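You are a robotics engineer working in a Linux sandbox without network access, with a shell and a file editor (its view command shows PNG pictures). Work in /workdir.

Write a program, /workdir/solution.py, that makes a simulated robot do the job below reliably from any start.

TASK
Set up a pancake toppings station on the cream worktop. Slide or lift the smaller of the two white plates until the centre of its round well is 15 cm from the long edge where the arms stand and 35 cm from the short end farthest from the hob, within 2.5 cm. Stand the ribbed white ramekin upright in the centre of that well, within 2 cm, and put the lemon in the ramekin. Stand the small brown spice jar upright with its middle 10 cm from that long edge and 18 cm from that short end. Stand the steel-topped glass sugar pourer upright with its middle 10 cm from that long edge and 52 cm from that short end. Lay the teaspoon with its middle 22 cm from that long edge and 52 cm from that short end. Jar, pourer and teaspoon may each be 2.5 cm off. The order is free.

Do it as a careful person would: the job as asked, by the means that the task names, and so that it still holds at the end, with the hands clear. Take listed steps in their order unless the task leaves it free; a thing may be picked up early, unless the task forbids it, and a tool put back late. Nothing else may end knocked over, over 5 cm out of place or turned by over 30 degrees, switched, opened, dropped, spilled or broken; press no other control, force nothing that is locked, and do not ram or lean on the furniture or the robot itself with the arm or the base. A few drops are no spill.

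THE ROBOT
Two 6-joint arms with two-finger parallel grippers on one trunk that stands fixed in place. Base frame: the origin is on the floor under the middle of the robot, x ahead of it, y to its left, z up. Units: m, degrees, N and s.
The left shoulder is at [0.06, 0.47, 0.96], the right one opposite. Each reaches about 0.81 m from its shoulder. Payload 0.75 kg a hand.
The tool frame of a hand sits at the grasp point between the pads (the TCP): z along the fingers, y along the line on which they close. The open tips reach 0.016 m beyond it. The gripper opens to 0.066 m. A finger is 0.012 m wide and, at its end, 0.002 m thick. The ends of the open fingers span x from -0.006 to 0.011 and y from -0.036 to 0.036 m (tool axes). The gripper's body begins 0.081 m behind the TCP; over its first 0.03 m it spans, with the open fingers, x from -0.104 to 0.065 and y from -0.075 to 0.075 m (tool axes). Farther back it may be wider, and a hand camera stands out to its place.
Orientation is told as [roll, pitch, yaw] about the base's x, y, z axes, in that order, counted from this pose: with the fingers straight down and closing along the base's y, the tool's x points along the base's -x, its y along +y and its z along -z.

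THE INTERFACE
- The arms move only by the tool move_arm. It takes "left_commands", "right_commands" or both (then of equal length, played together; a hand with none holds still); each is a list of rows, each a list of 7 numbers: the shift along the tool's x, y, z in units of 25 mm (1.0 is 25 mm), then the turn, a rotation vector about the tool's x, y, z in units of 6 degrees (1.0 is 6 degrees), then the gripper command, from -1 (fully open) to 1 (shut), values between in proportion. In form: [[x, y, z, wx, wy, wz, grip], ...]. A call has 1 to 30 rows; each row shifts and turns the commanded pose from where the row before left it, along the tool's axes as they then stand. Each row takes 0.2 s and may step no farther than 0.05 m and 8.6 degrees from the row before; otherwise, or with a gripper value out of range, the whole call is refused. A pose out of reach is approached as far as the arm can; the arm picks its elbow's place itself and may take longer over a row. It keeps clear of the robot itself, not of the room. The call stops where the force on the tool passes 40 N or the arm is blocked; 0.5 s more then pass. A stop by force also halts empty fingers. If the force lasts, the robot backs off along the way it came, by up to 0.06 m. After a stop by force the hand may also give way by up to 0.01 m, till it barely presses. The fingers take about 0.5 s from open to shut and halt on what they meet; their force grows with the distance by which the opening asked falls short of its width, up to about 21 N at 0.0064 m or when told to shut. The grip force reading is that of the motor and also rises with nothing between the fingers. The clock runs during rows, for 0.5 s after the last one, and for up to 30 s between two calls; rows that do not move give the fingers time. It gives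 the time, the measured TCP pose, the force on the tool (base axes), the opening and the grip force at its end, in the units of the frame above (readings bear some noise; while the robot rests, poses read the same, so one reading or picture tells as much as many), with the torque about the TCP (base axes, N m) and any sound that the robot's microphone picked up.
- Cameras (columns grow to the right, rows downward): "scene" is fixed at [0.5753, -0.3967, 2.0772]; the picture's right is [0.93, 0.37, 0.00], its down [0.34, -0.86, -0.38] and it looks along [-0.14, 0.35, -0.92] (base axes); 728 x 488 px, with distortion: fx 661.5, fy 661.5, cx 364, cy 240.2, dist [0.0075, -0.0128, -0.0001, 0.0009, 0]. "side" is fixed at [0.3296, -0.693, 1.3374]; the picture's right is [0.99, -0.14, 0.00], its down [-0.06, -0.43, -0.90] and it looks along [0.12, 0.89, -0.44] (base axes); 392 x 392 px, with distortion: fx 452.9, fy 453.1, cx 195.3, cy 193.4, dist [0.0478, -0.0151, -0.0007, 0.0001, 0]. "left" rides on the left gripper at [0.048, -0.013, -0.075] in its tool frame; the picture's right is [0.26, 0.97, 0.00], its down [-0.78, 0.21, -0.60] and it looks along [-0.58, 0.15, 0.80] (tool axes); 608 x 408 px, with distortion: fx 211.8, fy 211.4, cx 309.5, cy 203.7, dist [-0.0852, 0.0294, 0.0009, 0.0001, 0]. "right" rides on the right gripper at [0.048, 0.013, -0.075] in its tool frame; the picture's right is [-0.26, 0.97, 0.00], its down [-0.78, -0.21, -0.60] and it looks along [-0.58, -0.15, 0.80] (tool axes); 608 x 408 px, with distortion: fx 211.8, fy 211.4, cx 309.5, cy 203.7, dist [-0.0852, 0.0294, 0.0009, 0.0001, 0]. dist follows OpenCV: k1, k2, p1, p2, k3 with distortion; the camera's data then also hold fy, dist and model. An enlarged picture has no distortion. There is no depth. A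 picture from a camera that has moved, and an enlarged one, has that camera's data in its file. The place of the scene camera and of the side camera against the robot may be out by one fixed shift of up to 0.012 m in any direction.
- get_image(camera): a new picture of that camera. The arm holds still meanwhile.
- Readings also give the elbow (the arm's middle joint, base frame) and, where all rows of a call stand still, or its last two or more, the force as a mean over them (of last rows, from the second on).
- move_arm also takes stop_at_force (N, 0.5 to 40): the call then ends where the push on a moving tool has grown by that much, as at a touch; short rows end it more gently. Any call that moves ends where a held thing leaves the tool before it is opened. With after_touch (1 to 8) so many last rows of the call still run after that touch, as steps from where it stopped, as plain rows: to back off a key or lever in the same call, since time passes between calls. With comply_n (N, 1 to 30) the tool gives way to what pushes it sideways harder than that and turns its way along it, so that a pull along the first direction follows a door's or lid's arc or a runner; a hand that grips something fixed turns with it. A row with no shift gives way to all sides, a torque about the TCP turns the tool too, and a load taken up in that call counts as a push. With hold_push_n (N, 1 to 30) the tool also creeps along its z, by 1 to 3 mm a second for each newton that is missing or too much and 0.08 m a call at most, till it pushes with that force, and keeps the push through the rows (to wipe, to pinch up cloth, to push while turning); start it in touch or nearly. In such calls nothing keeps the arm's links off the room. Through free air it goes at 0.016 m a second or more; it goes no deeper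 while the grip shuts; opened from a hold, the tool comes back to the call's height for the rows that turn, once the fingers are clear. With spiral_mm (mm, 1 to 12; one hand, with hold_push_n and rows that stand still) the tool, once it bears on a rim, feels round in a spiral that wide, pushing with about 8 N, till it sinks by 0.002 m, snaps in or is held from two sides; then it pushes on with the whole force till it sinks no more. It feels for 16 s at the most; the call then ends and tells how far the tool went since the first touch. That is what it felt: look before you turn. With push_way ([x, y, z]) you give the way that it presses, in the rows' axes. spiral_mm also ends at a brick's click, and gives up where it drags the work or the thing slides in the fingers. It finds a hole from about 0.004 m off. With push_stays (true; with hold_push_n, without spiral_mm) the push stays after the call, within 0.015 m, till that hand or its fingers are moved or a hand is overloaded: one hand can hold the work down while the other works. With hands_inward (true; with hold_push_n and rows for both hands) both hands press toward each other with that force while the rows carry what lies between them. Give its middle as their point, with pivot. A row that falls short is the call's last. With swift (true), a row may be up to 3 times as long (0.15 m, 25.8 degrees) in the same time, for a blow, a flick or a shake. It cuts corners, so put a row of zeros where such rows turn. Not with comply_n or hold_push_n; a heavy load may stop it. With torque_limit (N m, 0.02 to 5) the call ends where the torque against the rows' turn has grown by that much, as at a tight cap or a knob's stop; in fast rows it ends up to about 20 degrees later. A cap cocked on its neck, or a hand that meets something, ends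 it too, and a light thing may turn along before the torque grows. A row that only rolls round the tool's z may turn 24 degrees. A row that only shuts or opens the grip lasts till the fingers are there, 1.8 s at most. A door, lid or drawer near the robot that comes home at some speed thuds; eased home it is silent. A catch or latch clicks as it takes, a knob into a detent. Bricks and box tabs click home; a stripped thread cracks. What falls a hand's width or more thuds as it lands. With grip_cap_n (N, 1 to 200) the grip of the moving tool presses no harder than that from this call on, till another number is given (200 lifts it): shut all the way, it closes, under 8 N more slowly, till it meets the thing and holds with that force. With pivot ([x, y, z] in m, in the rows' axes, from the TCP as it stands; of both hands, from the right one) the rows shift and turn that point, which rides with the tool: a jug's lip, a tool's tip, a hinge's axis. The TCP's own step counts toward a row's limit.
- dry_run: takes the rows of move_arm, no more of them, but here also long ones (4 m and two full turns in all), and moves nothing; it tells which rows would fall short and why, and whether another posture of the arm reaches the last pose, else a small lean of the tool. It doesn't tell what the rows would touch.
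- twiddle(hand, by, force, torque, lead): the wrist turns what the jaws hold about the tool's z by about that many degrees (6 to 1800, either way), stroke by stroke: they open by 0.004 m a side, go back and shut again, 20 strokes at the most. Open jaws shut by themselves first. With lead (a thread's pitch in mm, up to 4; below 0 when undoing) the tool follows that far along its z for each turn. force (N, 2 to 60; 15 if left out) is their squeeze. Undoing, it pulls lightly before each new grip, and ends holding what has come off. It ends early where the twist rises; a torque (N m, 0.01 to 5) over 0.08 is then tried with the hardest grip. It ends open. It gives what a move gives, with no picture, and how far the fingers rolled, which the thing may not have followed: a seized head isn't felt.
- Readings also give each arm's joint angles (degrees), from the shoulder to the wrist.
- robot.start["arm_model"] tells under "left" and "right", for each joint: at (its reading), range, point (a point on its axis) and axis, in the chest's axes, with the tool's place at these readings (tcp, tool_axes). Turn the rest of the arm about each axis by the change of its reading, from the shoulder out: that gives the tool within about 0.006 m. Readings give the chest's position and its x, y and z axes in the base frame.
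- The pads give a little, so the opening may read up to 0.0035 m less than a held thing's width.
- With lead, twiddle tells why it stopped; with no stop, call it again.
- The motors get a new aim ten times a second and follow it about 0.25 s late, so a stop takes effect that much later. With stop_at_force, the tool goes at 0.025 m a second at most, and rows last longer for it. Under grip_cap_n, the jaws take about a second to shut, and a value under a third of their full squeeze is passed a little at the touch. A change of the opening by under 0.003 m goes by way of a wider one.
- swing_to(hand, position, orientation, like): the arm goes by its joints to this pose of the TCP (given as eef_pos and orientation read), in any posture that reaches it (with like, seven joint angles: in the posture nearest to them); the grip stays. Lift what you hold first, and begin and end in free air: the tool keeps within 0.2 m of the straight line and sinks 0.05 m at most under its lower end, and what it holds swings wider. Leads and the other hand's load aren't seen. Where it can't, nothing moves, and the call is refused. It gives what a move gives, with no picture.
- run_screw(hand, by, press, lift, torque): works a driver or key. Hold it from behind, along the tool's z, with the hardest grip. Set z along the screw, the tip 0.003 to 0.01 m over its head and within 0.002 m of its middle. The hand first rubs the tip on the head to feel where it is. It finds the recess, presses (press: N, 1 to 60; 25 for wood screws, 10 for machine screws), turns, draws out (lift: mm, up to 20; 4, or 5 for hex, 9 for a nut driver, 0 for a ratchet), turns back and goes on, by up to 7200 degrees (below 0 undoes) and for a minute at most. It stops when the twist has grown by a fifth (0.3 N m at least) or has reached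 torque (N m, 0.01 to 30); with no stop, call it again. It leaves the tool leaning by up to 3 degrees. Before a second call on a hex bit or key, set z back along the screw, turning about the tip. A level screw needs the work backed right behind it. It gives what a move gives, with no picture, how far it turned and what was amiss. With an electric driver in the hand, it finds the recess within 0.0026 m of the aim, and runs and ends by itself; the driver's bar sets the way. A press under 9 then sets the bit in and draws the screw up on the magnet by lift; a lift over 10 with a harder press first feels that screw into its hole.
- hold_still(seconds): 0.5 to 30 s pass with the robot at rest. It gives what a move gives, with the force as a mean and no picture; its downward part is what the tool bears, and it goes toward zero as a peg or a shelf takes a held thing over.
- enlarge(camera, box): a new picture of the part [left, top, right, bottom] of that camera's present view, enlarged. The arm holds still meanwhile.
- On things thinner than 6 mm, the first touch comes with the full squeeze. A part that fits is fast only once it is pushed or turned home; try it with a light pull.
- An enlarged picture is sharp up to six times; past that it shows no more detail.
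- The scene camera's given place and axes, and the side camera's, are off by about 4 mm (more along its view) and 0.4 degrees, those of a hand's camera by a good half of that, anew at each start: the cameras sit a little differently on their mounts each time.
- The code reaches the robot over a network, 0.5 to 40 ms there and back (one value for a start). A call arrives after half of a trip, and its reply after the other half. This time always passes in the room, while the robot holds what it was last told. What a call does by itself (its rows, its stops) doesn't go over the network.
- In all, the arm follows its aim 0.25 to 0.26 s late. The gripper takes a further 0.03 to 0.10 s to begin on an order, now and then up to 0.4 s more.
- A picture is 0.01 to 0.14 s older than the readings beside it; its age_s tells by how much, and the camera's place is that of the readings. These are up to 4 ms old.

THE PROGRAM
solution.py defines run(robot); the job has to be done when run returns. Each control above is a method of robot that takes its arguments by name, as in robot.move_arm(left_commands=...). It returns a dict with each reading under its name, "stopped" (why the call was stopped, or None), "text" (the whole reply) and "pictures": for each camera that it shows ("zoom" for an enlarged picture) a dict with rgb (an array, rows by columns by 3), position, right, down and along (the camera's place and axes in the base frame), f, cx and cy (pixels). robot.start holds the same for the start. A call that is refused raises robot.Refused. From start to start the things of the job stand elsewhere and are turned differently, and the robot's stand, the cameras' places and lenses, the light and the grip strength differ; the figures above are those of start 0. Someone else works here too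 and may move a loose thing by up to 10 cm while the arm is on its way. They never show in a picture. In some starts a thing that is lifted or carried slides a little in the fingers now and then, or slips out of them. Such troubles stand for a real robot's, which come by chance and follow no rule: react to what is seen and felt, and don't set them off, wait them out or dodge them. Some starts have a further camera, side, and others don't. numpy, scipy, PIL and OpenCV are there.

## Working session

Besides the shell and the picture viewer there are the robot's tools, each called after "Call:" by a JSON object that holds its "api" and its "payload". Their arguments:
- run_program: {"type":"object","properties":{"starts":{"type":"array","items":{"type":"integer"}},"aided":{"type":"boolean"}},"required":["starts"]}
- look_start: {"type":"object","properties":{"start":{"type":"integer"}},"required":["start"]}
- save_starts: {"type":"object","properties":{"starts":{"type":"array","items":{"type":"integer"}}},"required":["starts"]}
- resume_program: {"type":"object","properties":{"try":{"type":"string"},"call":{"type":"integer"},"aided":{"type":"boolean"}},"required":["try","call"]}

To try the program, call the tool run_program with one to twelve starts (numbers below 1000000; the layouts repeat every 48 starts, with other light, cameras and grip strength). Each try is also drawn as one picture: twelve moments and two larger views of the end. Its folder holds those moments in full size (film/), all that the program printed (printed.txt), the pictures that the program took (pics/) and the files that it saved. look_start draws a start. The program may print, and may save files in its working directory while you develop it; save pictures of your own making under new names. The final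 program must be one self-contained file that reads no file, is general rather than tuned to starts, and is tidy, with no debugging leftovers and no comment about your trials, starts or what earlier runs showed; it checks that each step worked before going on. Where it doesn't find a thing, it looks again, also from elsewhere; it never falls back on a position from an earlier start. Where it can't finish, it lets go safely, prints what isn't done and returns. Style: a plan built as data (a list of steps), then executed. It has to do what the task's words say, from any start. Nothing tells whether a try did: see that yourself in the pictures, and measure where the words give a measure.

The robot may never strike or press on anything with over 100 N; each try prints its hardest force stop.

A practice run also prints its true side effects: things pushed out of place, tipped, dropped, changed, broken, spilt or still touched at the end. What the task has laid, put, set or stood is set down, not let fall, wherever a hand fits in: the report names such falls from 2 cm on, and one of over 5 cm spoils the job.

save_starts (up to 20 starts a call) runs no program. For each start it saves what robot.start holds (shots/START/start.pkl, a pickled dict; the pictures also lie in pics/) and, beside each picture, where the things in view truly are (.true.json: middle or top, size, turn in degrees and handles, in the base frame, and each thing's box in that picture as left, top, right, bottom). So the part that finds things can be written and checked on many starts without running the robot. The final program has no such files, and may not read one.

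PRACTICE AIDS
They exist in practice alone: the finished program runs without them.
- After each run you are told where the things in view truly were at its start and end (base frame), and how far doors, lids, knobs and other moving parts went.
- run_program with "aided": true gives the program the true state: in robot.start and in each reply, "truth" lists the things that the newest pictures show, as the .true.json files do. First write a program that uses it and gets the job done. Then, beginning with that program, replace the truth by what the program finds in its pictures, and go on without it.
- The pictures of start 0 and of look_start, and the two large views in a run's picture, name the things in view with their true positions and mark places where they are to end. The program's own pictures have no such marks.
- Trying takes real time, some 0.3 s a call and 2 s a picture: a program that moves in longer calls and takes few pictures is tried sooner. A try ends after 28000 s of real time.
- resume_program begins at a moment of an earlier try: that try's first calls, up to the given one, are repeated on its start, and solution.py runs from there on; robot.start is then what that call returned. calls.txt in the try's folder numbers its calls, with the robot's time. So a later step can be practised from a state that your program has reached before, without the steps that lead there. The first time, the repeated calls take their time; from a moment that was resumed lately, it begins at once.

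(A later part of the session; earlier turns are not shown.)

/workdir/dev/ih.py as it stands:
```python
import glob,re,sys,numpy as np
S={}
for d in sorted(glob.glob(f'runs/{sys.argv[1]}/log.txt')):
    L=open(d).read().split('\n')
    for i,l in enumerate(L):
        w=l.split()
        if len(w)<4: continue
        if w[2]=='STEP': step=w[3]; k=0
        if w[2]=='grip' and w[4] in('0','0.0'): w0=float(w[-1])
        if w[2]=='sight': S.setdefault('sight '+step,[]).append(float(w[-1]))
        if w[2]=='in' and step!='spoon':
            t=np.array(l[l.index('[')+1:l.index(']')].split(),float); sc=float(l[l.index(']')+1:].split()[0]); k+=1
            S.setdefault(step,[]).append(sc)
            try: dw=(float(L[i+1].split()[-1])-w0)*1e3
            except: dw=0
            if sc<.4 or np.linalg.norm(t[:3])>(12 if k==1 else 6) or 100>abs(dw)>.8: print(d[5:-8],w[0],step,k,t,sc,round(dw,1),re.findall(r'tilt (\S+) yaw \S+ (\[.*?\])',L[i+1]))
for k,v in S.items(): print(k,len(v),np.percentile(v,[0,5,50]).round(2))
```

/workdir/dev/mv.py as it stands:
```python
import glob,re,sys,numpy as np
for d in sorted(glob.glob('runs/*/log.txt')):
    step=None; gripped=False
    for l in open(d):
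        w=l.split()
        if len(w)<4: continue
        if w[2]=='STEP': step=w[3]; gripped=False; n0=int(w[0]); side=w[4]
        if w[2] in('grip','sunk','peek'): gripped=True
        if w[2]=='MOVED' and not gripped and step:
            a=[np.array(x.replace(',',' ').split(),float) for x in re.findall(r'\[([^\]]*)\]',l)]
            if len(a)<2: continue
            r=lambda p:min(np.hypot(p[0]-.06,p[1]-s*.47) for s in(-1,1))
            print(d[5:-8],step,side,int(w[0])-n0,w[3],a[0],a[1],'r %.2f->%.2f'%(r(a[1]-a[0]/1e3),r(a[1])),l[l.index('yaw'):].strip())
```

Call:
{"api": "run_program", "payload": {"starts": [15,16,24,26,27,29,30,31,32,33,34,35], "aided": true}}

```text
start 15: the program did not end by itself; ended at 83 s after 39 calls; force stops 0; side effects: none; picture: runs/016_start15/film.png
truly, at the start (base frame, m): side plate middle [0.46, 0.0, 0.86], turned -180.0 degrees; island worktop top [0.73, 0.35, 0.85], turned -180.0 degrees; ramekin middle [0.422, -0.298, 0.873], turned -42.0 degrees; spice jar middle [0.49, -0.409, 0.9], turned 62.0 degrees; sugar pourer middle [0.68, 0.11, 0.917], turned -160.0 degrees; lemon middle [0.636, -0.346, 0.878], turned -97.0 degrees; teaspoon middle [0.616, -0.149, 0.857], turned -90.0 degrees; lid middle [0.49, -0.409, 0.944], turned 62.0 degrees
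truly, at the end (base frame, m): side plate middle [0.436, 0.018, 0.86], turned -180.0 degrees; island worktop top [0.73, 0.35, 0.85], turned -180.0 degrees; ramekin middle [0.422, -0.298, 0.873], turned -42.0 degrees; spice jar middle [0.49, -0.409, 0.9], turned 62.0 degrees; sugar pourer middle [0.68, 0.11, 0.917], turned -160.0 degrees; lemon middle [0.636, -0.346, 0.878], turned -97.0 degrees; teaspoon middle [0.616, -0.149, 0.857], turned -90.0 degrees; lid middle [0.49, -0.409, 0.944], turned 62.0 degrees; bottle cap middle [0.455, 0.465, 1.056], turned 162.0 degrees; batter bottle middle [0.455, 0.465, 0.956], turned 162.0 degrees

start 16: the simulator could not run this start; take another

start 24: the program ran to its end; ended at 459 s after 244 calls; force stops 0; side effects: none; picture: runs/016_start24/film.png
truly, at the start (base frame, m): side plate middle [0.41, 0.1, 0.86], turned 180.0 degrees; island worktop top [0.68, 0.45, 0.85], turned 180.0 degrees; ramekin middle [0.342, -0.276, 0.873], turned 92.0 degrees; spice jar middle [0.486, -0.296, 0.9], turned -68.0 degrees; sugar pourer middle [0.44, 0.272, 0.917], turned 170.0 degrees; lemon middle [0.718, -0.166, 0.878], turned 178.0 degrees; teaspoon middle [0.551, 0.057, 0.857], turned -90.0 degrees; lid middle [0.486, -0.296, 0.944], turned -68.0 degrees
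truly, at the end (base frame, m): side plate middle [0.455, -0.005, 0.86], turned -179.0 degrees; island worktop top [0.68, 0.45, 0.85], turned 180.0 degrees; ramekin middle [0.447, -0.01, 0.879], turned 115.0 degrees; spice jar middle [0.402, -0.17, 0.9], turned -48.0 degrees; sugar pourer middle [0.401, 0.169, 0.917], turned 159.0 degrees; lemon middle [0.447, -0.011, 0.895], turned -166.0 degrees; teaspoon middle [0.522, 0.168, 0.857], turned 12.0 degrees; lid middle [0.402, -0.17, 0.944], turned -48.0 degrees

start 26: the program ran to its end; ended at 482 s after 271 calls; force stops 2, the hardest at 40 N; side effects: none; picture: runs/016_start26/film.png
truly, at the start (base frame, m): side plate middle [0.46, 0.05, 0.86], turned -180.0 degrees; island worktop top [0.73, 0.4, 0.85], turned -180.0 degrees; ramekin middle [0.402, -0.257, 0.873], turned -137.0 degrees; spice jar middle [0.587, -0.341, 0.9], turned -87.0 degrees; sugar pourer middle [0.653, 0.207, 0.917], turned 104.0 degrees; lemon middle [0.664, -0.169, 0.878], turned -52.0 degrees; teaspoon middle [0.592, 0.007, 0.857], turned -90.0 degrees; lid middle [0.587, -0.341, 0.944], turned -87.0 degrees
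truly, at the end (base frame, m): side plate middle [0.503, -0.046, 0.86], turned -179.0 degrees; island worktop top [0.73, 0.4, 0.85], turned -180.0 degrees; ramekin middle [0.498, -0.048, 0.879], turned -117.0 degrees; spice jar middle [0.453, -0.219, 0.9], turned -68.0 degrees; sugar pourer middle [0.451, 0.116, 0.917], turned 83.0 degrees; lemon middle [0.5, -0.044, 0.898], turned -109.0 degrees; teaspoon middle [0.576, 0.12, 0.857], turned -68.0 degrees; lid middle [0.453, -0.219, 0.944], turned -68.0 degrees

start 27: the program ran to its end; ended at 391 s after 221 calls; force stops 0; side effects: none; picture: runs/016_start27/film.png
truly, at the start (base frame, m): side plate middle [0.41, 0.15, 0.86], turned 180.0 degrees; ramekin middle [0.379, -0.222, 0.873], turned -51.0 degrees; spice jar middle [0.49, -0.215, 0.9], turned -146.0 degrees; sugar pourer middle [0.661, 0.253, 0.917], turned -106.0 degrees; lemon middle [0.596, -0.165, 0.878], turned -142.0 degrees; teaspoon middle [0.623, 0.12, 0.857], turned -90.0 degrees; lid middle [0.49, -0.215, 0.944], turned -146.0 degrees
truly, at the end (base frame, m): side plate middle [0.458, 0.047, 0.86], turned 180.0 degrees; island worktop top [0.68, 0.5, 0.85], turned 180.0 degrees; ramekin middle [0.449, 0.051, 0.879], turned -37.0 degrees; spice jar middle [0.403, -0.12, 0.9], turned -126.0 degrees; sugar pourer middle [0.401, 0.218, 0.917], turned -126.0 degrees; lemon middle [0.449, 0.052, 0.91], turned -140.0 degrees; teaspoon middle [0.526, 0.213, 0.857], turned -76.0 degrees; lid middle [0.403, -0.12, 0.944], turned -126.0 degrees

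start 29: the program ran to its end; ended at 514 s after 281 calls; force stops 14, the hardest at 40 N; side effects: none; picture: runs/016_start29/film.png
truly, at the start (base frame, m): side plate middle [0.41, 0.05, 0.86], turned -180.0 degrees; island worktop top [0.68, 0.4, 0.85], turned -180.0 degrees; ramekin middle [0.353, -0.345, 0.873], turned -100.0 degrees; spice jar middle [0.572, -0.219, 0.9], turned 63.0 degrees; sugar pourer middle [0.658, 0.133, 0.917], turned 70.0 degrees; lemon middle [0.606, -0.307, 0.878], turned -158.0 degrees; teaspoon middle [0.591, 0.001, 0.857], turned -90.0 degrees; lid middle [0.572, -0.219, 0.944], turned 63.0 degrees
truly, at the end (base frame, m): side plate middle [0.452, -0.051, 0.86], turned -170.0 degrees; island worktop top [0.68, 0.4, 0.85], turned -180.0 degrees; ramekin middle [0.452, -0.053, 0.879], turned -84.0 degrees; spice jar middle [0.403, -0.219, 0.9], turned 74.0 degrees; sugar pourer middle [0.405, 0.121, 0.917], turned 53.0 degrees; lemon middle [0.451, -0.054, 0.896], turned -121.0 degrees; teaspoon middle [0.527, 0.116, 0.857], turned -79.0 degrees; lid middle [0.403, -0.219, 0.944], turned 74.0 degrees; bottle cap middle [0.405, 0.515, 1.056], turned 162.0 degrees; batter bottle middle [0.405, 0.515, 0.956], turned 162.0 degrees

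start 30: the program ran to its end; ended at 404 s after 225 calls; force stops 0; side effects: none; picture: runs/016_start30/film.png
truly, at the start (base frame, m): side plate middle [0.41, 0.1, 0.86], turned -180.0 degrees; island worktop top [0.68, 0.45, 0.85], turned -180.0 degrees; ramekin middle [0.35, -0.293, 0.873], turned -38.0 degrees; spice jar middle [0.506, -0.193, 0.9], turned 17.0 degrees; sugar pourer middle [0.689, 0.205, 0.917], turned -83.0 degrees; lemon middle [0.699, -0.153, 0.878], turned 30.0 degrees; teaspoon middle [0.613, -0.03, 0.857], turned -90.0 degrees; lid middle [0.506, -0.193, 0.944], turned 17.0 degrees
truly, at the end (base frame, m): side plate middle [0.457, 0.0, 0.86], turned 180.0 degrees; island worktop top [0.68, 0.45, 0.85], turned -180.0 degrees; ramekin middle [0.459, -0.001, 0.879], turned 1.0 degrees; spice jar middle [0.402, -0.166, 0.9], turned 27.0 degrees; sugar pourer middle [0.405, 0.173, 0.917], turned -83.0 degrees; lemon middle [0.459, -0.004, 0.896], turned 55.0 degrees; teaspoon middle [0.526, 0.164, 0.857], turned -74.0 degrees; lid middle [0.402, -0.166, 0.944], turned 27.0 degrees

start 31: the program ran to its end; ended at 623 s after 341 calls; force stops 29, the hardest at 40 N; side effects: sugar tipped; picture: runs/016_start31/film.png
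truly, at the start (base frame, m): side plate middle [0.41, 0.05, 0.86], turned 180.0 degrees; island worktop top [0.68, 0.4, 0.85], turned 180.0 degrees; ramekin middle [0.408, -0.353, 0.873], turned -111.0 degrees; spice jar middle [0.502, -0.195, 0.9], turned 152.0 degrees; sugar pourer middle [0.645, 0.144, 0.917], turned 60.0 degrees; lemon middle [0.696, -0.261, 0.878], turned -15.0 degrees; teaspoon middle [0.54, 0.036, 0.857], turned -90.0 degrees; lid middle [0.502, -0.195, 0.944], turned 152.0 degrees
truly, at the end (base frame, m): side plate middle [0.453, -0.051, 0.86], turned 178.0 degrees; island worktop top [0.68, 0.4, 0.85], turned 180.0 degrees; ramekin middle [0.452, -0.05, 0.879], turned -81.0 degrees; spice jar middle [0.403, -0.219, 0.9], turned 152.0 degrees; sugar pourer middle [0.634, 0.107, 0.881], turned 91.0 degrees; lemon middle [0.451, -0.051, 0.896], turned 11.0 degrees; teaspoon middle [0.522, 0.115, 0.857], turned -85.0 degrees; lid middle [0.403, -0.219, 0.944], turned 152.0 degrees; bottle cap middle [0.405, 0.515, 1.056], turned 162.0 degrees
Not done: the pourer is not at its place.

start 32: the program ran to its end; ended at 370 s after 197 calls; force stops 0; side effects: none; picture: runs/016_start32/film.png
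truly, at the start (base frame, m): side plate middle [0.41, 0.0, 0.86], turned 180.0 degrees; island worktop top [0.68, 0.35, 0.85], turned 180.0 degrees; ramekin middle [0.382, -0.318, 0.873], turned 149.0 degrees; spice jar middle [0.498, -0.389, 0.9], turned 14.0 degrees; sugar pourer middle [0.411, 0.162, 0.917], turned 162.0 degrees; lemon middle [0.632, -0.372, 0.878], turned -42.0 degrees; teaspoon middle [0.626, 0.001, 0.857], turned -90.0 degrees; lid middle [0.498, -0.389, 0.944], turned 14.0 degrees; bottle cap middle [0.405, 0.465, 1.056], turned 162.0 degrees
truly, at the end (base frame, m): side plate middle [0.447, -0.089, 0.86], turned -177.0 degrees; island worktop top [0.68, 0.35, 0.85], turned 180.0 degrees; ramekin middle [0.443, -0.088, 0.879], turned 173.0 degrees; spice jar middle [0.401, -0.269, 0.9], turned 34.0 degrees; sugar pourer middle [0.401, 0.075, 0.917], turned 152.0 degrees; lemon middle [0.442, -0.084, 0.896], turned -12.0 degrees; teaspoon middle [0.522, 0.067, 0.857], turned -84.0 degrees; lid middle [0.401, -0.269, 0.944], turned 34.0 degrees; bottle cap middle [0.405, 0.465, 1.056], turned 162.0 degrees; batter bottle middle [0.405, 0.465, 0.956], turned 162.0 degrees

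start 33: the program ran to its end; ended at 403 s after 215 calls; force stops 0; side effects: none; picture: runs/016_start33/film.png
truly, at the start (base frame, m): side plate middle [0.41, 0.05, 0.86], turned 180.0 degrees; island worktop top [0.68, 0.4, 0.85], turned 180.0 degrees; ramekin middle [0.4, -0.234, 0.873], turned -180.0 degrees; spice jar middle [0.458, -0.339, 0.9], turned -114.0 degrees; sugar pourer middle [0.681, 0.207, 0.917], turned -54.0 degrees; lemon middle [0.509, -0.251, 0.878], turned -155.0 degrees; teaspoon middle [0.625, 0.076, 0.857], turned -90.0 degrees; lid middle [0.458, -0.339, 0.944], turned -114.0 degrees
truly, at the end (base frame, m): side plate middle [0.456, -0.045, 0.86], turned -179.0 degrees; island worktop top [0.68, 0.4, 0.85], turned 180.0 degrees; ramekin middle [0.452, -0.044, 0.879], turned -156.0 degrees; spice jar middle [0.402, -0.22, 0.9], turned -94.0 degrees; sugar pourer middle [0.403, 0.125, 0.917], turned -58.0 degrees; lemon middle [0.454, -0.044, 0.896], turned -132.0 degrees; teaspoon middle [0.524, 0.118, 0.857], turned -78.0 degrees; lid middle [0.402, -0.22, 0.944], turned -94.0 degrees; bottle cap middle [0.405, 0.515, 1.056], turned 162.0 degrees; batter bottle middle [0.405, 0.515, 0.956], turned 162.0 degrees

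start 34: the program ran to its end; ended at 775 s after 412 calls; force stops 84, the hardest at 40 N; side effects: none; picture: runs/016_start34/film.png
truly, at the start (base frame, m): side plate middle [0.41, 0.1, 0.86], turned 180.0 degrees; island worktop top [0.68, 0.45, 0.85], turned 180.0 degrees; ramekin middle [0.335, -0.267, 0.873], turned -87.0 degrees; spice jar middle [0.606, -0.201, 0.9], turned -74.0 degrees; sugar pourer middle [0.691, 0.234, 0.917], turned 56.0 degrees; lemon middle [0.606, -0.074, 0.878], turned 100.0 degrees; teaspoon middle [0.542, 0.021, 0.857], turned -90.0 degrees; lid middle [0.606, -0.201, 0.944], turned -74.0 degrees
truly, at the end (base frame, m): side plate middle [0.455, -0.002, 0.86], turned -178.0 degrees; island worktop top [0.68, 0.45, 0.85], turned 180.0 degrees; ramekin middle [0.452, 0.0, 0.879], turned -66.0 degrees; spice jar middle [0.401, -0.169, 0.9], turned -54.0 degrees; sugar pourer middle [0.775, 0.289, 0.917], turned 54.0 degrees; lemon middle [0.452, -0.002, 0.908], turned 89.0 degrees; teaspoon middle [0.522, 0.167, 0.857], turned -70.0 degrees; lid middle [0.401, -0.169, 0.944], turned -54.0 degrees
Not done: the pourer is not at its place.

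start 35: the program ran to its end; ended at 445 s after 235 calls; force stops 0; side effects: none; picture: runs/016_start35/film.png
truly, at the start (base frame, m): side plate middle [0.41, 0.05, 0.86], turned 180.0 degrees; island worktop top [0.68, 0.4, 0.85], turned 180.0 degrees; ramekin middle [0.338, -0.306, 0.873], turned 7.0 degrees; spice jar middle [0.438, -0.319, 0.9], turned -122.0 degrees; sugar pourer middle [0.615, 0.17, 0.917], turned -23.0 degrees; lemon middle [0.665, -0.117, 0.878], turned -144.0 degrees; teaspoon middle [0.547, -0.048, 0.857], turned -90.0 degrees; lid middle [0.438, -0.319, 0.944], turned -122.0 degrees
truly, at the end (base frame, m): side plate middle [0.454, -0.049, 0.86], turned 179.0 degrees; island worktop top [0.68, 0.4, 0.85], turned 180.0 degrees; ramekin middle [0.448, -0.049, 0.879], turned 26.0 degrees; spice jar middle [0.402, -0.22, 0.9], turned -113.0 degrees; sugar pourer middle [0.401, 0.118, 0.917], turned -43.0 degrees; lemon middle [0.445, -0.049, 0.896], turned -114.0 degrees; teaspoon middle [0.525, 0.114, 0.857], turned -69.0 degrees; lid middle [0.402, -0.22, 0.944], turned -113.0 degrees; bottle cap middle [0.405, 0.515, 1.056], turned 162.0 degrees; batter bottle middle [0.405, 0.515, 0.956], turned 162.0 degrees
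```

```bash
cd /workdir; ./sm '015*' x; python3 dev/mv.py | grep ^015; python3 dev/ih.py '015*' | grep -v '^015.*ramekin'
```

```text
(no output)
```

```bash
cd /workdir && ./sm '016*' x | head -120; wc -l src/*.py
```

```text
016_15 12:plaL 35:spoR
016_16 12:spoR
016_24 12:plaL 36:spoL 73:plaR !unseen 86:plaL 110:pouL 138:ramR <141 ram 43 41 0> <142 ram 16 15 0> !unseen 146:ramR 180:jarR 209:lemR 
    RESULT pla 7 jar 2 pou 1 spo 3 ram 9 lem 1/t22 z 0.895
016_26 12:plaR 35:spoL 72:plaR !unseen 85:plaR 108:pouL !force 132:pouL 169:ramR 205:jarR 240:lemR 
    RESULT pla 5 jar 3 pou 4 spo 6 ram 5 lem 4/t46 z 0.898
016_27 12:plaL !unseen 25:plaL 49:pouL 83:spoL 120:ramR 158:jarR 189:lemR 
    RESULT pla 9 jar 3 pou 2 spo 9 ram 10 lem 1/t20 z 0.91
016_29 12:plaR <17 pla 76 44 0> !unseen 23:plaL 46:pouL !force 83:pouL !the hand finds nothing to bear 117:pouL 147:spoL 183:ramR 218:jarR 247:lemR 
    RESULT pla 2 jar 3 pou 5 spo 8 ram 2 lem 1/t18 z 0.896
016_30 12:spoL 52:plaL 75:pouL 111:ramR <116 ram 52 3 0> !unseen 122:ramR 158:jarR 191:lemR 
    RESULT pla 7 jar 4 pou 6 spo 8 ram 2 lem 3/t36 z 0.896
016_31 12:plaR !unseen 21:plaR 43:spoL 79:plaR 102:pouL !the arm does not get on 145:pouL !force 173:pouL <174 pou -16 -58 0> <175 pou -7 -27 0> !unseen 181:pouL !the hand finds nothing to bear 225:ramR 266:jarR 302:lemR 
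    RESULT pla 3 jar 3 pou 234/t93 spo 5 ram 1 lem 1/t35 z 0.896
016_32 12:plaR 36:pouL 63:spoL 100:ramR 133:jarR 163:lemR 
    RESULT pla 11 jar 1 pou 5 spo 4 ram 4 lem 4/t35 z 0.896
016_33 12:plaR 35:pouL !slip 62:pouL 88:spoL 124:ramR 155:jarR 184:lemR 
    RESULT pla 8 jar 2 pou 6 spo 4 ram 4 lem 2/t34 z 0.896
016_34 12:plaL 35:spoL 71:plaL 95:pouL <96 pou 76 48 0> !unseen 103:pouL !unseen 114:pouL !the arm does not get on 156:pouL !the arm does not get on 206:pouL !unseen 217:pouL !the arm does not get on 268:pouL !the arm does not get on 312:ramR 347:jarR 379:lemR 
    RESULT pla 5 jar 1 pou 393 spo 4 ram 4 lem 2/t28 z 0.908
016_35 12:plaR 36:spoL 74:plaR !unseen 87:plaR 111:pouL 142:ramR 175:jarR 204:lemR 
    RESULT pla 4 jar 2 pou 2 spo 8 ram 6 lem 3/t28 z 0.896
   95 src/a_head.py
   74 src/b_things.py
  221 src/c_view.py
  136 src/d_survey.py
  310 src/e_arm.py
  220 src/f_ways.py
  183 src/g_job.py
  192 src/h_plan.py
 1431 total
```

```bash
cd /workdir && cat src/a_head.py src/e_arm.py
```

```text
"""Set up a pancake toppings station on the cream worktop.

The scene camera gives a map of the worktop and the six things. Each hand finds its own place in
that map with its camera, since the motor readings are degrees and millimetres off. The plan is a
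list of steps; each is carried out, measured in a new picture and repeated if it does not hold.
Lengths are in metres, angles in radians, and poses are 4 x 4 matrices in the base frame.
"""
import copy
from contextlib import suppress
from dataclasses import dataclass, replace
from functools import lru_cache
from itertools import chain

import cv2
import numpy as np
from scipy.spatial.transform import Rotation

DEG = np.pi / 180
UP = np.array([0.0, 0.0, 1.0])
TOP_Z = 0.85        # height of the worktop
TOP_WIDTH = 0.80    # from long edge to long edge
WORK_AREA = (0.62, 0.86)    # the part of it, from the corner, in which things are sought


# ---------------------------------------------------------------- geometry

def norm(v):
    return np.linalg.norm(v, axis=-1)


def unit(v):
    return v / np.maximum(norm(v), 1e-12)[..., None]


def wrap(angle):
    return (angle + np.pi) % (2 * np.pi) - np.pi


def turn(axis, angle):
    """Rotation about x, y or z (0, 1, 2); an array of angles gives an array of poses."""
    i, j = (axis + 1) % 3, (axis + 2) % 3
    pose = np.tile(np.eye(4), np.shape(angle) + (1, 1))
    pose[..., i, i] = pose[..., j, j] = np.cos(angle)
    pose[..., j, i] = np.sin(angle)
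    pose[..., i, j] = -pose[..., j, i]
    return pose


def shift(vector):
    pose = np.tile(np.eye(4), np.shape(vector)[:-1] + (1, 1))
    pose[..., :3, 3] = vector
    return pose


def yaw_of(pose):
    return np.arctan2(pose[1, 0], pose[0, 0])


def apply(pose, points):
    return points @ np.swapaxes(pose[..., :3, :3], -1, -2) + pose[..., None, :3, 3]


def nudge(pose, twist):
    """Shift a pose by twist[:3] and turn it about its own origin by twist[3:] (base axes)."""
    out = np.array(pose)
    out[..., :3, :3] = Rotation.from_rotvec(twist[3:]).as_matrix() @ pose[..., :3, :3]
    out[..., :3, 3] += twist[:3]
    return out


def twist_between(a, b):
    return np.r_[b[:3, 3] - a[:3, 3], Rotation.from_matrix(b[:3, :3] @ a[:3, :3].T).as_rotvec()]


def straight(*poses, step=0.01):
    """Closely spaced poses along the straight lines through the given ones."""
    path = [poses[0]]
    for a, b in zip(poses, poses[1:]):
        twist = twist_between(a, b)
        count = int(max(norm(twist[:3]), 0.15 * norm(twist[3:])) / step) + 1
        path += [nudge(a, twist * k / count) for k in range(1, count + 1)]


def grid(*axes):
    """Every combination of the values, as one flat array for each axis."""
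    return [a.ravel() for a in np.meshgrid(*axes, indexing="ij")]


def lathe(*profile):
    """Points on a body of revolution about z, from (radius, height) pairs."""
    a = np.linspace(0, 2 * np.pi, 48, endpoint=False)
    return np.vstack([np.column_stack([r * np.cos(a), r * np.sin(a), z + 0 * a]) for r, z in profile])


# ---------------------------------------------------------------- the arms

OPEN = 0.066
DOWN = turn(1, np.pi)   # fingers straight down
FRICTION = np.array([0.16, 1.0, 0.4, 0.2, 0.25, 0.2]) * DEG     # how far each joint trails its aim
JOINT_RANGE = np.array([[-170, -150, 24, -110, 15, -150], [170, -11, 150, 110, 121, 150]]) * DEG
EASY_RANGE = np.array([[-120, -120, 50, -30, 35, -50], [120, -18, 125, 30, 105, 50]]) * DEG
STRETCHED = 50 * DEG        # with the elbow straighter than this, friction alone may read as a large force
TRAVEL_Z = TOP_Z + 0.17     # an empty hand crosses the worktop wholly above this


class Setback(Exception):
    """A step cannot go on as it was planned."""


def hand_balls(opening):
    """The room a hand takes, as centres in its tool frame and radii. The fingers come first, from their ends."""
    finger = [(0.003, 0.002, 0.011, 0.005), (0.002, 0.005, 0.0, 0.009), (0, 0.010, -0.016, 0.014),
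              (0, 0.015, -0.04, 0.023), (0, 0.017, -0.065, 0.028)]
    fingers = [(x, side * y, z, r) for x, y, z, r in finger for side in (-1, 1)]
    rail = [(x, y, -0.098, 0.022) for x in (-0.012, 0.012) for y in (-0.06, -0.03, 0.03, 0.06)]
    cameras = [(0.05, -0.013, -0.078, 0.017), (0.05, 0.013, -0.078, 0.017), (-0.075, 0, -0.11, 0.036)]
    balls = np.array(fingers + rail + cameras + [(0, 0, -0.125, 0.04), (0, 0, -0.19, 0.047)])
    spread = np.sign(balls[:, :3]) * [0, 0.5, 0] * (np.arange(len(balls)) < len(fingers))[:, None]
    return balls[:, :3] + np.multiply.outer(opening, spread), balls[:, 3]


def fingertip_outline(side, eye):
    """Points and tangents on the outline that an open finger's end shows to the hand camera (tool frame)."""
    corners = np.array([(12.1, 11, -4), (8.2, 2, 16), (8.2, 0.3, 16), (-1.7, 0.3, 16), (-12, 3, -14)]) / 1000
    corners = (corners + [0, OPEN / 2, 0]) * [1, side, 1]
    lines = [edge_line(*corners[[i, j][::side]], eye, 14) for i, j in ((0, 1), (2, 3), (3, 4))]
    return np.vstack([points[1:-1] for points, _ in lines]), -np.vstack([tangents[1:-1] for _, tangents in lines])


class Arm:
    """One arm. Its poses are true ones, in the map's frame: the readings plus the error that its camera finds."""

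    def __init__(self, robot, side):
        self.robot, self.side = robot, side
        self.sign = 1 if side == "left" else -1
        model = robot.start["arm_model"][side]
        joints = np.array([model["point"][i] for i in (1, 3, 5)] + [model["tcp"]])
        self.shoulder = joints[0] + robot.start["chest position"]
        self.lengths = norm(np.diff(joints, axis=0))
        self.error = np.zeros(9)    # six joint offsets and a shift
        self.doubt = np.diag(np.r_[np.array([1, 1, 1, 2.5, 2.5, 2.5]) * DEG, 0.012, 0.012, 0.003] ** 2)
        self.read(robot.start)
        self.aim = self.pose
        self.opening = OPEN
        self.lead = np.zeros(6)
        self.heading = np.zeros(6)
        self.corner = None
        self.looked_at = None
        self.mount = np.linalg.inv(self.pose) @ View(robot.start["pictures"][side]).pose
        self.mount[:3, 3] = 0.048, -0.013 * self.sign, -0.076

    def read(self, reply):
        pose = shift(reply[f"{self.side}_eef_pos"])
        pose[:3, :3] = Rotation.from_euler("xyz", reply[f"{self.side}_orientation"], degrees=True).as_matrix()
        self.joints = self.inverse(pose @ DOWN)
        self.width = reply[f"{self.side}_gripper_width"]

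    # -- kinematics

    def forward(self, joints):
        pose = shift(self.shoulder)
        upper, fore, hand = self.lengths
        for k, (axis, length) in enumerate(((2, 0), (1, upper), (1, fore), (0, 0), (1, 0), (0, hand))):
            pose = pose @ turn(axis, joints[..., k]) @ shift([length, 0, 0])
        return pose @ turn(1, np.pi / 2)

    def wrist(self, poses):
        return poses[..., :3, 3] - self.lengths[2] * poses[..., :3, 2] - self.shoulder

    def inverse(self, poses):
        upper, fore, _ = self.lengths
        wrist = self.wrist(poses)
        swing = np.arctan2(wrist[..., 1], wrist[..., 0])
        elbow = np.arccos(np.clip((norm(wrist) ** 2 - upper ** 2 - fore ** 2) / (2 * upper * fore), -1, 1))
        pitch = -np.arcsin(unit(wrist)[..., 2]) - np.arctan2(fore * np.sin(elbow), upper + fore * np.cos(elbow))
        m = turn(1, -pitch - elbow) @ turn(2, -swing) @ poses @ turn(1, -np.pi / 2)
        return np.stack([swing, pitch, elbow, np.arctan2(m[..., 1, 0], -m[..., 2, 0]),
                         np.arccos(np.clip(m[..., 0, 0], -1, 1)), np.arctan2(m[..., 0, 1], m[..., 0, 2])], -1)

    def pose_with(self, error):
        return shift(error[6:]) @ self.forward(self.joints + error[:6])

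    @property
    def pose(self):
        return self.pose_with(self.error)

    def joints_for(self, poses):
        return self.inverse(shift(-self.error[6:]) @ poses) - self.error[:6]

    def strain(self, poses, bend=35):
        """How awkward the poses are for the arm: 0 when easy, 1 or more near a limit, infinite past it."""
        joints = self.joints_for(poses)
        excess = ((joints[..., None, :] - EASY_RANGE) / (JOINT_RANGE - EASY_RANGE)).max(-2).clip(0)
        stretch = (bend - joints[..., 2] / DEG).clip(0) / 5
        return np.where(excess.max(-1) > 1, np.inf, (excess ** 2).sum(-1) + stretch)

    def within_reach(self, poses, reach=0.592):
        """The poses drawn in level toward the shoulder until the wrist is no farther from it than that."""
        wrist = self.wrist(poses) - self.error[6:]
        outward = wrist * [1, 1, 0]
        excess = norm(outward) - np.sqrt(np.maximum(reach ** 2 - wrist[..., 2] ** 2, 0))
        return shift(-np.maximum(excess, 0)[..., None] * unit(outward)) @ poses

    def above(self, poses):
        """The poses raised to travelling height."""
        balls, radii = hand_balls(OPEN)
        lowest = (poses[..., 2, :3] @ balls.T - radii).min(-1) + poses[..., 2, 3]
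        return self.within_reach(shift(np.maximum(TRAVEL_Z - lowest, 0)[..., None] * UP) @ poses, 0.565)

    def balls(self, poses, opening):
        """The room that hand and forearm take at each of the poses, as centres and radii."""
        swing, pitch = self.inverse(poses)[:, :2].T
        elbow = (turn(2, swing) @ turn(1, pitch))[:, :3, 0] * self.lengths[0]
        forearm = self.shoulder + np.linspace(self.wrist(poses), elbow, 6, axis=1)[:, 1:4]
        centres, radii = hand_balls(opening)
        return np.hstack([apply(poses, centres), forearm]), np.r_[radii, [0.04] * 3]

    def on_worktop(self, points):
        """The points as distances from the long edge, from the short end and from the top."""
        return (points - self.corner[:3, 3]) @ self.corner[:3, :3]

    def facing(self, x, y, z, tilt=0.0):
        """The pose at a point with the hand turned away from the shoulder."""
        bearing = np.arctan2(y - self.shoulder[1], x - self.shoulder[0])
        return shift([x, y, z]) @ turn(2, bearing) @ turn(1, -tilt) @ DOWN

    # -- motion

    def send(self, aims, **options):
        rows = []
        for aim in aims:
            twist = twist_between(self.aim, aim)
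            count = int(max(norm(twist[:3]) / 0.048, norm(twist[3:]) / (8.3 * DEG))) + 1
            for _ in range(count):
                local = twist.reshape(2, 3) @ self.aim[:3, :3] / count / [[0.025], [6 * DEG]]
                rows.append(local.ravel().tolist() + [float(1 - 2 * self.opening / OPEN)])
                self.aim = nudge(self.aim, twist / count)
        for first in range(0, len(rows), 30):
            reply = self.robot.move_arm(**{f"{self.side}_commands": rows[first:first + 30]}, **options)
            self.read(reply)
            if reply["stopped"] or "out of reach" in reply["text"]:
                self.aim = self.forward(self.joints)
                raise Setback(reply["stopped"] or "out of reach")

    def excuse(self, stop):
        """Pass on a stop, unless the friction of a stretched arm may explain it."""
        if "force" not in str(stop) or self.joints[2] > STRETCHED:
            raise stop

    def follow(self, path, speed, free=True):
        """Go along the path. After a move through free air, what lies between aim and reading is the new lead."""
        for _ in range(15):
            try:
                self.play(path, speed)
                break
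            except Setback as stop:
                self.excuse(stop)
                speed = max(speed, 0.08)
                reached = norm(path[:, :3, 3] - self.pose[:3, 3]).argmin()
                path = straight(self.pose, *path[min(reached + 1, len(path) - 1):])
        else:
            raise Setback("the arm does not get on")
        if free:
            self.lead = twist_between(self.forward(self.joints + FRICTION * self.heading), self.aim)
        LOG('  mv', self.side[0], path[-1][:3, 3].round(3), 'err', (twist_between(path[-1], self.pose) * [1e3, 1e3, 1e3, 57, 57, 57]).round(1), 'q', (self.joints / DEG).round(), 'lead', (self.lead[:3] * 1e3).round(), 'h', self.heading[1:3].round(1), '' if free else 'contact', 'F', np.round(_D.last[self.side + '_contact_force']))

    def play(self, path, speed):
        """Send the path in stretches that start and end gently, with each joint's aim ahead by its friction."""
        joints = self.joints_for(self.within_reach(path, 0.596))
        seconds = np.maximum(norm(np.diff(path[:, :3, 3], axis=0)) / speed, norm(np.diff(joints, axis=0)) / 0.5)
        clock = np.r_[0, np.cumsum(seconds + 1e-6)]
        stretches = np.linspace(0, clock[-1], int(clock[-1] / 5) + 2)
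        before = self.joints
        for begin, end in zip(stretches, stretches[1:]):
            phase = np.linspace(0, 1, int((end - begin) / 0.2) + 4)[1:]
            aims = []
            for moment in begin + (end - begin) * phase ** 2 * (3 - 2 * phase):
                now = np.array([np.interp(moment, clock, column) for column in joints.T])
                self.heading = np.clip(self.heading + (now - before) / (0.2 * DEG), -1, 1)
                aims.append(nudge(self.forward(now + FRICTION * self.heading), self.lead))
                before = now
            self.send(aims)

    def settle(self, pose, within):
        """Close in on the pose, without bearing down on what may be in the way."""
        lowered = 0.0
        for _ in range(4):
            miss = pose[:3, 3] - self.pose[:3, 3]
            lowered -= miss[2]
            if norm(miss) < within or lowered > 0.02:
                break
            self.follow(straight(self.pose, pose), 0.03)
        if norm(pose[:3, 3] - self.pose[:3, 3]) > within + 0.01:
            raise Setback("the hand does not get to its place")

    def touch_down(self, pose, newtons=4):
        self.follow(straight(self.pose, pose), 0.03, free=False)
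        self.sink(newtons)

    def sink(self, newtons):
        """Sink until the hand presses lightly on what is under it."""
        for rows in (10, 5, 5, 5, 5, 5, 5):
            height = self.pose[2, 3]
            try:
                self.send([self.aim] * rows, hold_push_n=newtons, push_way=(-self.aim[2, :3]).tolist())
            except Setback as stop:
                self.excuse(stop)
                continue
            sunk = height - self.pose[2, 3]
            self.aim = shift(-(sunk + 0.003) * UP) @ self.aim
            LOG('  sunk', round(sunk * 1e3, 1), 'z', self.pose[2, 3].round(4), _D.last[self.side + '_contact_force'])
            if sunk < 0.001:
                return
        raise Setback("the hand finds nothing to bear on")

    def go(self, pose, speed=0.08, within=0.01):
        self.follow(straight(self.pose, pose), speed)
        self.settle(pose, within)

    def travel(self, pose):
        """Rise, then cross over everything to the pose at travelling height."""
        ends = self.inverse(self.above(np.array([self.pose, pose])))
        path = self.above(self.forward(np.linspace(*ends, 30)))
        if norm(path[0, :3, 3] - self.pose[:3, 3]) > 0.01:
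            self.follow(straight(self.pose, path[0]), 0.1)
        self.follow(straight(self.pose, *path[1:]), 0.14)

    def park(self):
        """Leave the worktop, so that the scene camera sees all of it."""
        pose = self.facing(0.14, 0.2 * self.sign, TOP_Z + 0.25)
        if not self.heading.any():
            self.follow(straight(self.pose, self.above(shift(0.04 * UP) @ self.pose)), 0.08)
        if norm(self.pose[:3, 3] - pose[:3, 3]) > 0.03:
            self.travel(pose)
        if self.opening < OPEN:
            self.grip(OPEN)

    def grip(self, opening):
        """Open or shut the fingers. They may halt on a scrape or on a thing that rolls over; then they go on."""
        self.opening = opening
        for _ in range(3):
            with suppress(Setback):
                self.send([self.aim] * 3)
                break
        LOG('  grip', self.side[0], round(opening, 4), '->', self.width)

    # -- the hand camera

    def picture(self):
        """A picture in the tool frame, with the fingers masked."""
        view = View(self.robot.get_image(camera=self.side)["pictures"][self.side]).seen_from(self.mount)
        if self.looked_at is None:
            view.pose = self.mount = self.find_mount(view)
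        finger = np.array([(-4, 0, 16), (8, 0, 16), (8, 3, 16), (16, 25, -35), (28, 4, -45), (28, 30, -45),
                           (30, 30, -70), (-28, 5, -60), (-28, 5, -90)]) / 1000 + [0, self.width / 2, 0]
        return view.without(finger, finger * [1, -1, 1], margin=6)

    def find_mount(self, view):
        """Where the camera sits on the hand, from the open fingertips."""
        def seen(x):
            return view.seen_from(nudge(self.mount, x * np.repeat([0.003, 0.005], 3)))

        x = np.zeros(6)
        for reach in (14, 4, 3):
            matches = [seen(x).match(*fingertip_outline(side, view.eye), -4 * BRIGHT, reach) for side in (-1, 1)]
            if not all(m and m.score > 0.4 for m in matches):
                return self.mount
            x = robust_fit(lambda y: [m.misfit(seen(y)) for m in matches], x, reach)[0]
        LOG('  mount', self.side[0], (x * 3).round(1), [round(m.score, 2) for m in matches])
        return seen(x).pose

    def look(self, things, load=()):
        """Take a picture and find the hand's place in it from the worktop's edges and the things.

        The load, which is the parts of what the hand holds in its tool frame, may hide some of these.
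        """
        whole = self.picture()
        view = whole.without(*load, margin=12)
        first = self.looked_at is None
        travelled = 0 if first else min(1, 0.15 + 2 * norm(self.joints - self.looked_at))
        self.looked_at = self.joints
        self.doubt += np.diag((travelled * np.r_[np.repeat([0.25, 0.6], 3) * DEG, [0.001] * 3]) ** 2)
        spread = np.linalg.cholesky(self.doubt)

        def seen(x):
            return view.seen_from(self.pose_with(self.error + spread @ x) @ self.mount)

        x, doubt = np.zeros(9), np.eye(9)
        view = seen(x)
        view.balance(self.corner)
        for reach in (28, 10, 4, 3) if first else (12, 5, 3):
            now = seen(x)
            matches = now.match_worktop(self.corner, reach, things)
            matches += [m for t in things for m in now.match_thing(t, reach, things) if m.score > CLEAR_SCORE]
            if matches:
                x, doubt = robust_fit(lambda y: [m.misfit(at) for at in [seen(y)] for m in matches], x, reach)
        view = seen(x)
        LOG('  look', self.side[0], 'jump', (twist_between(self.pose, self.pose_with(self.error + spread @ x)) * [1e3, 1e3, 1e3, 57, 57, 57]).round(1), 'n', len(matches), 'res', [float(np.median(abs(m.misfit(view))).round(1)) for m in matches if len(m.points)], 'e', ((self.error + spread @ x) * ([57] * 6 + [1e3] * 3)).round(1))
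        self.error, self.doubt = self.error + spread @ x, spread @ doubt @ spread.T
        view.usable = whole.usable
        SNAP(view, things)
        return view
```

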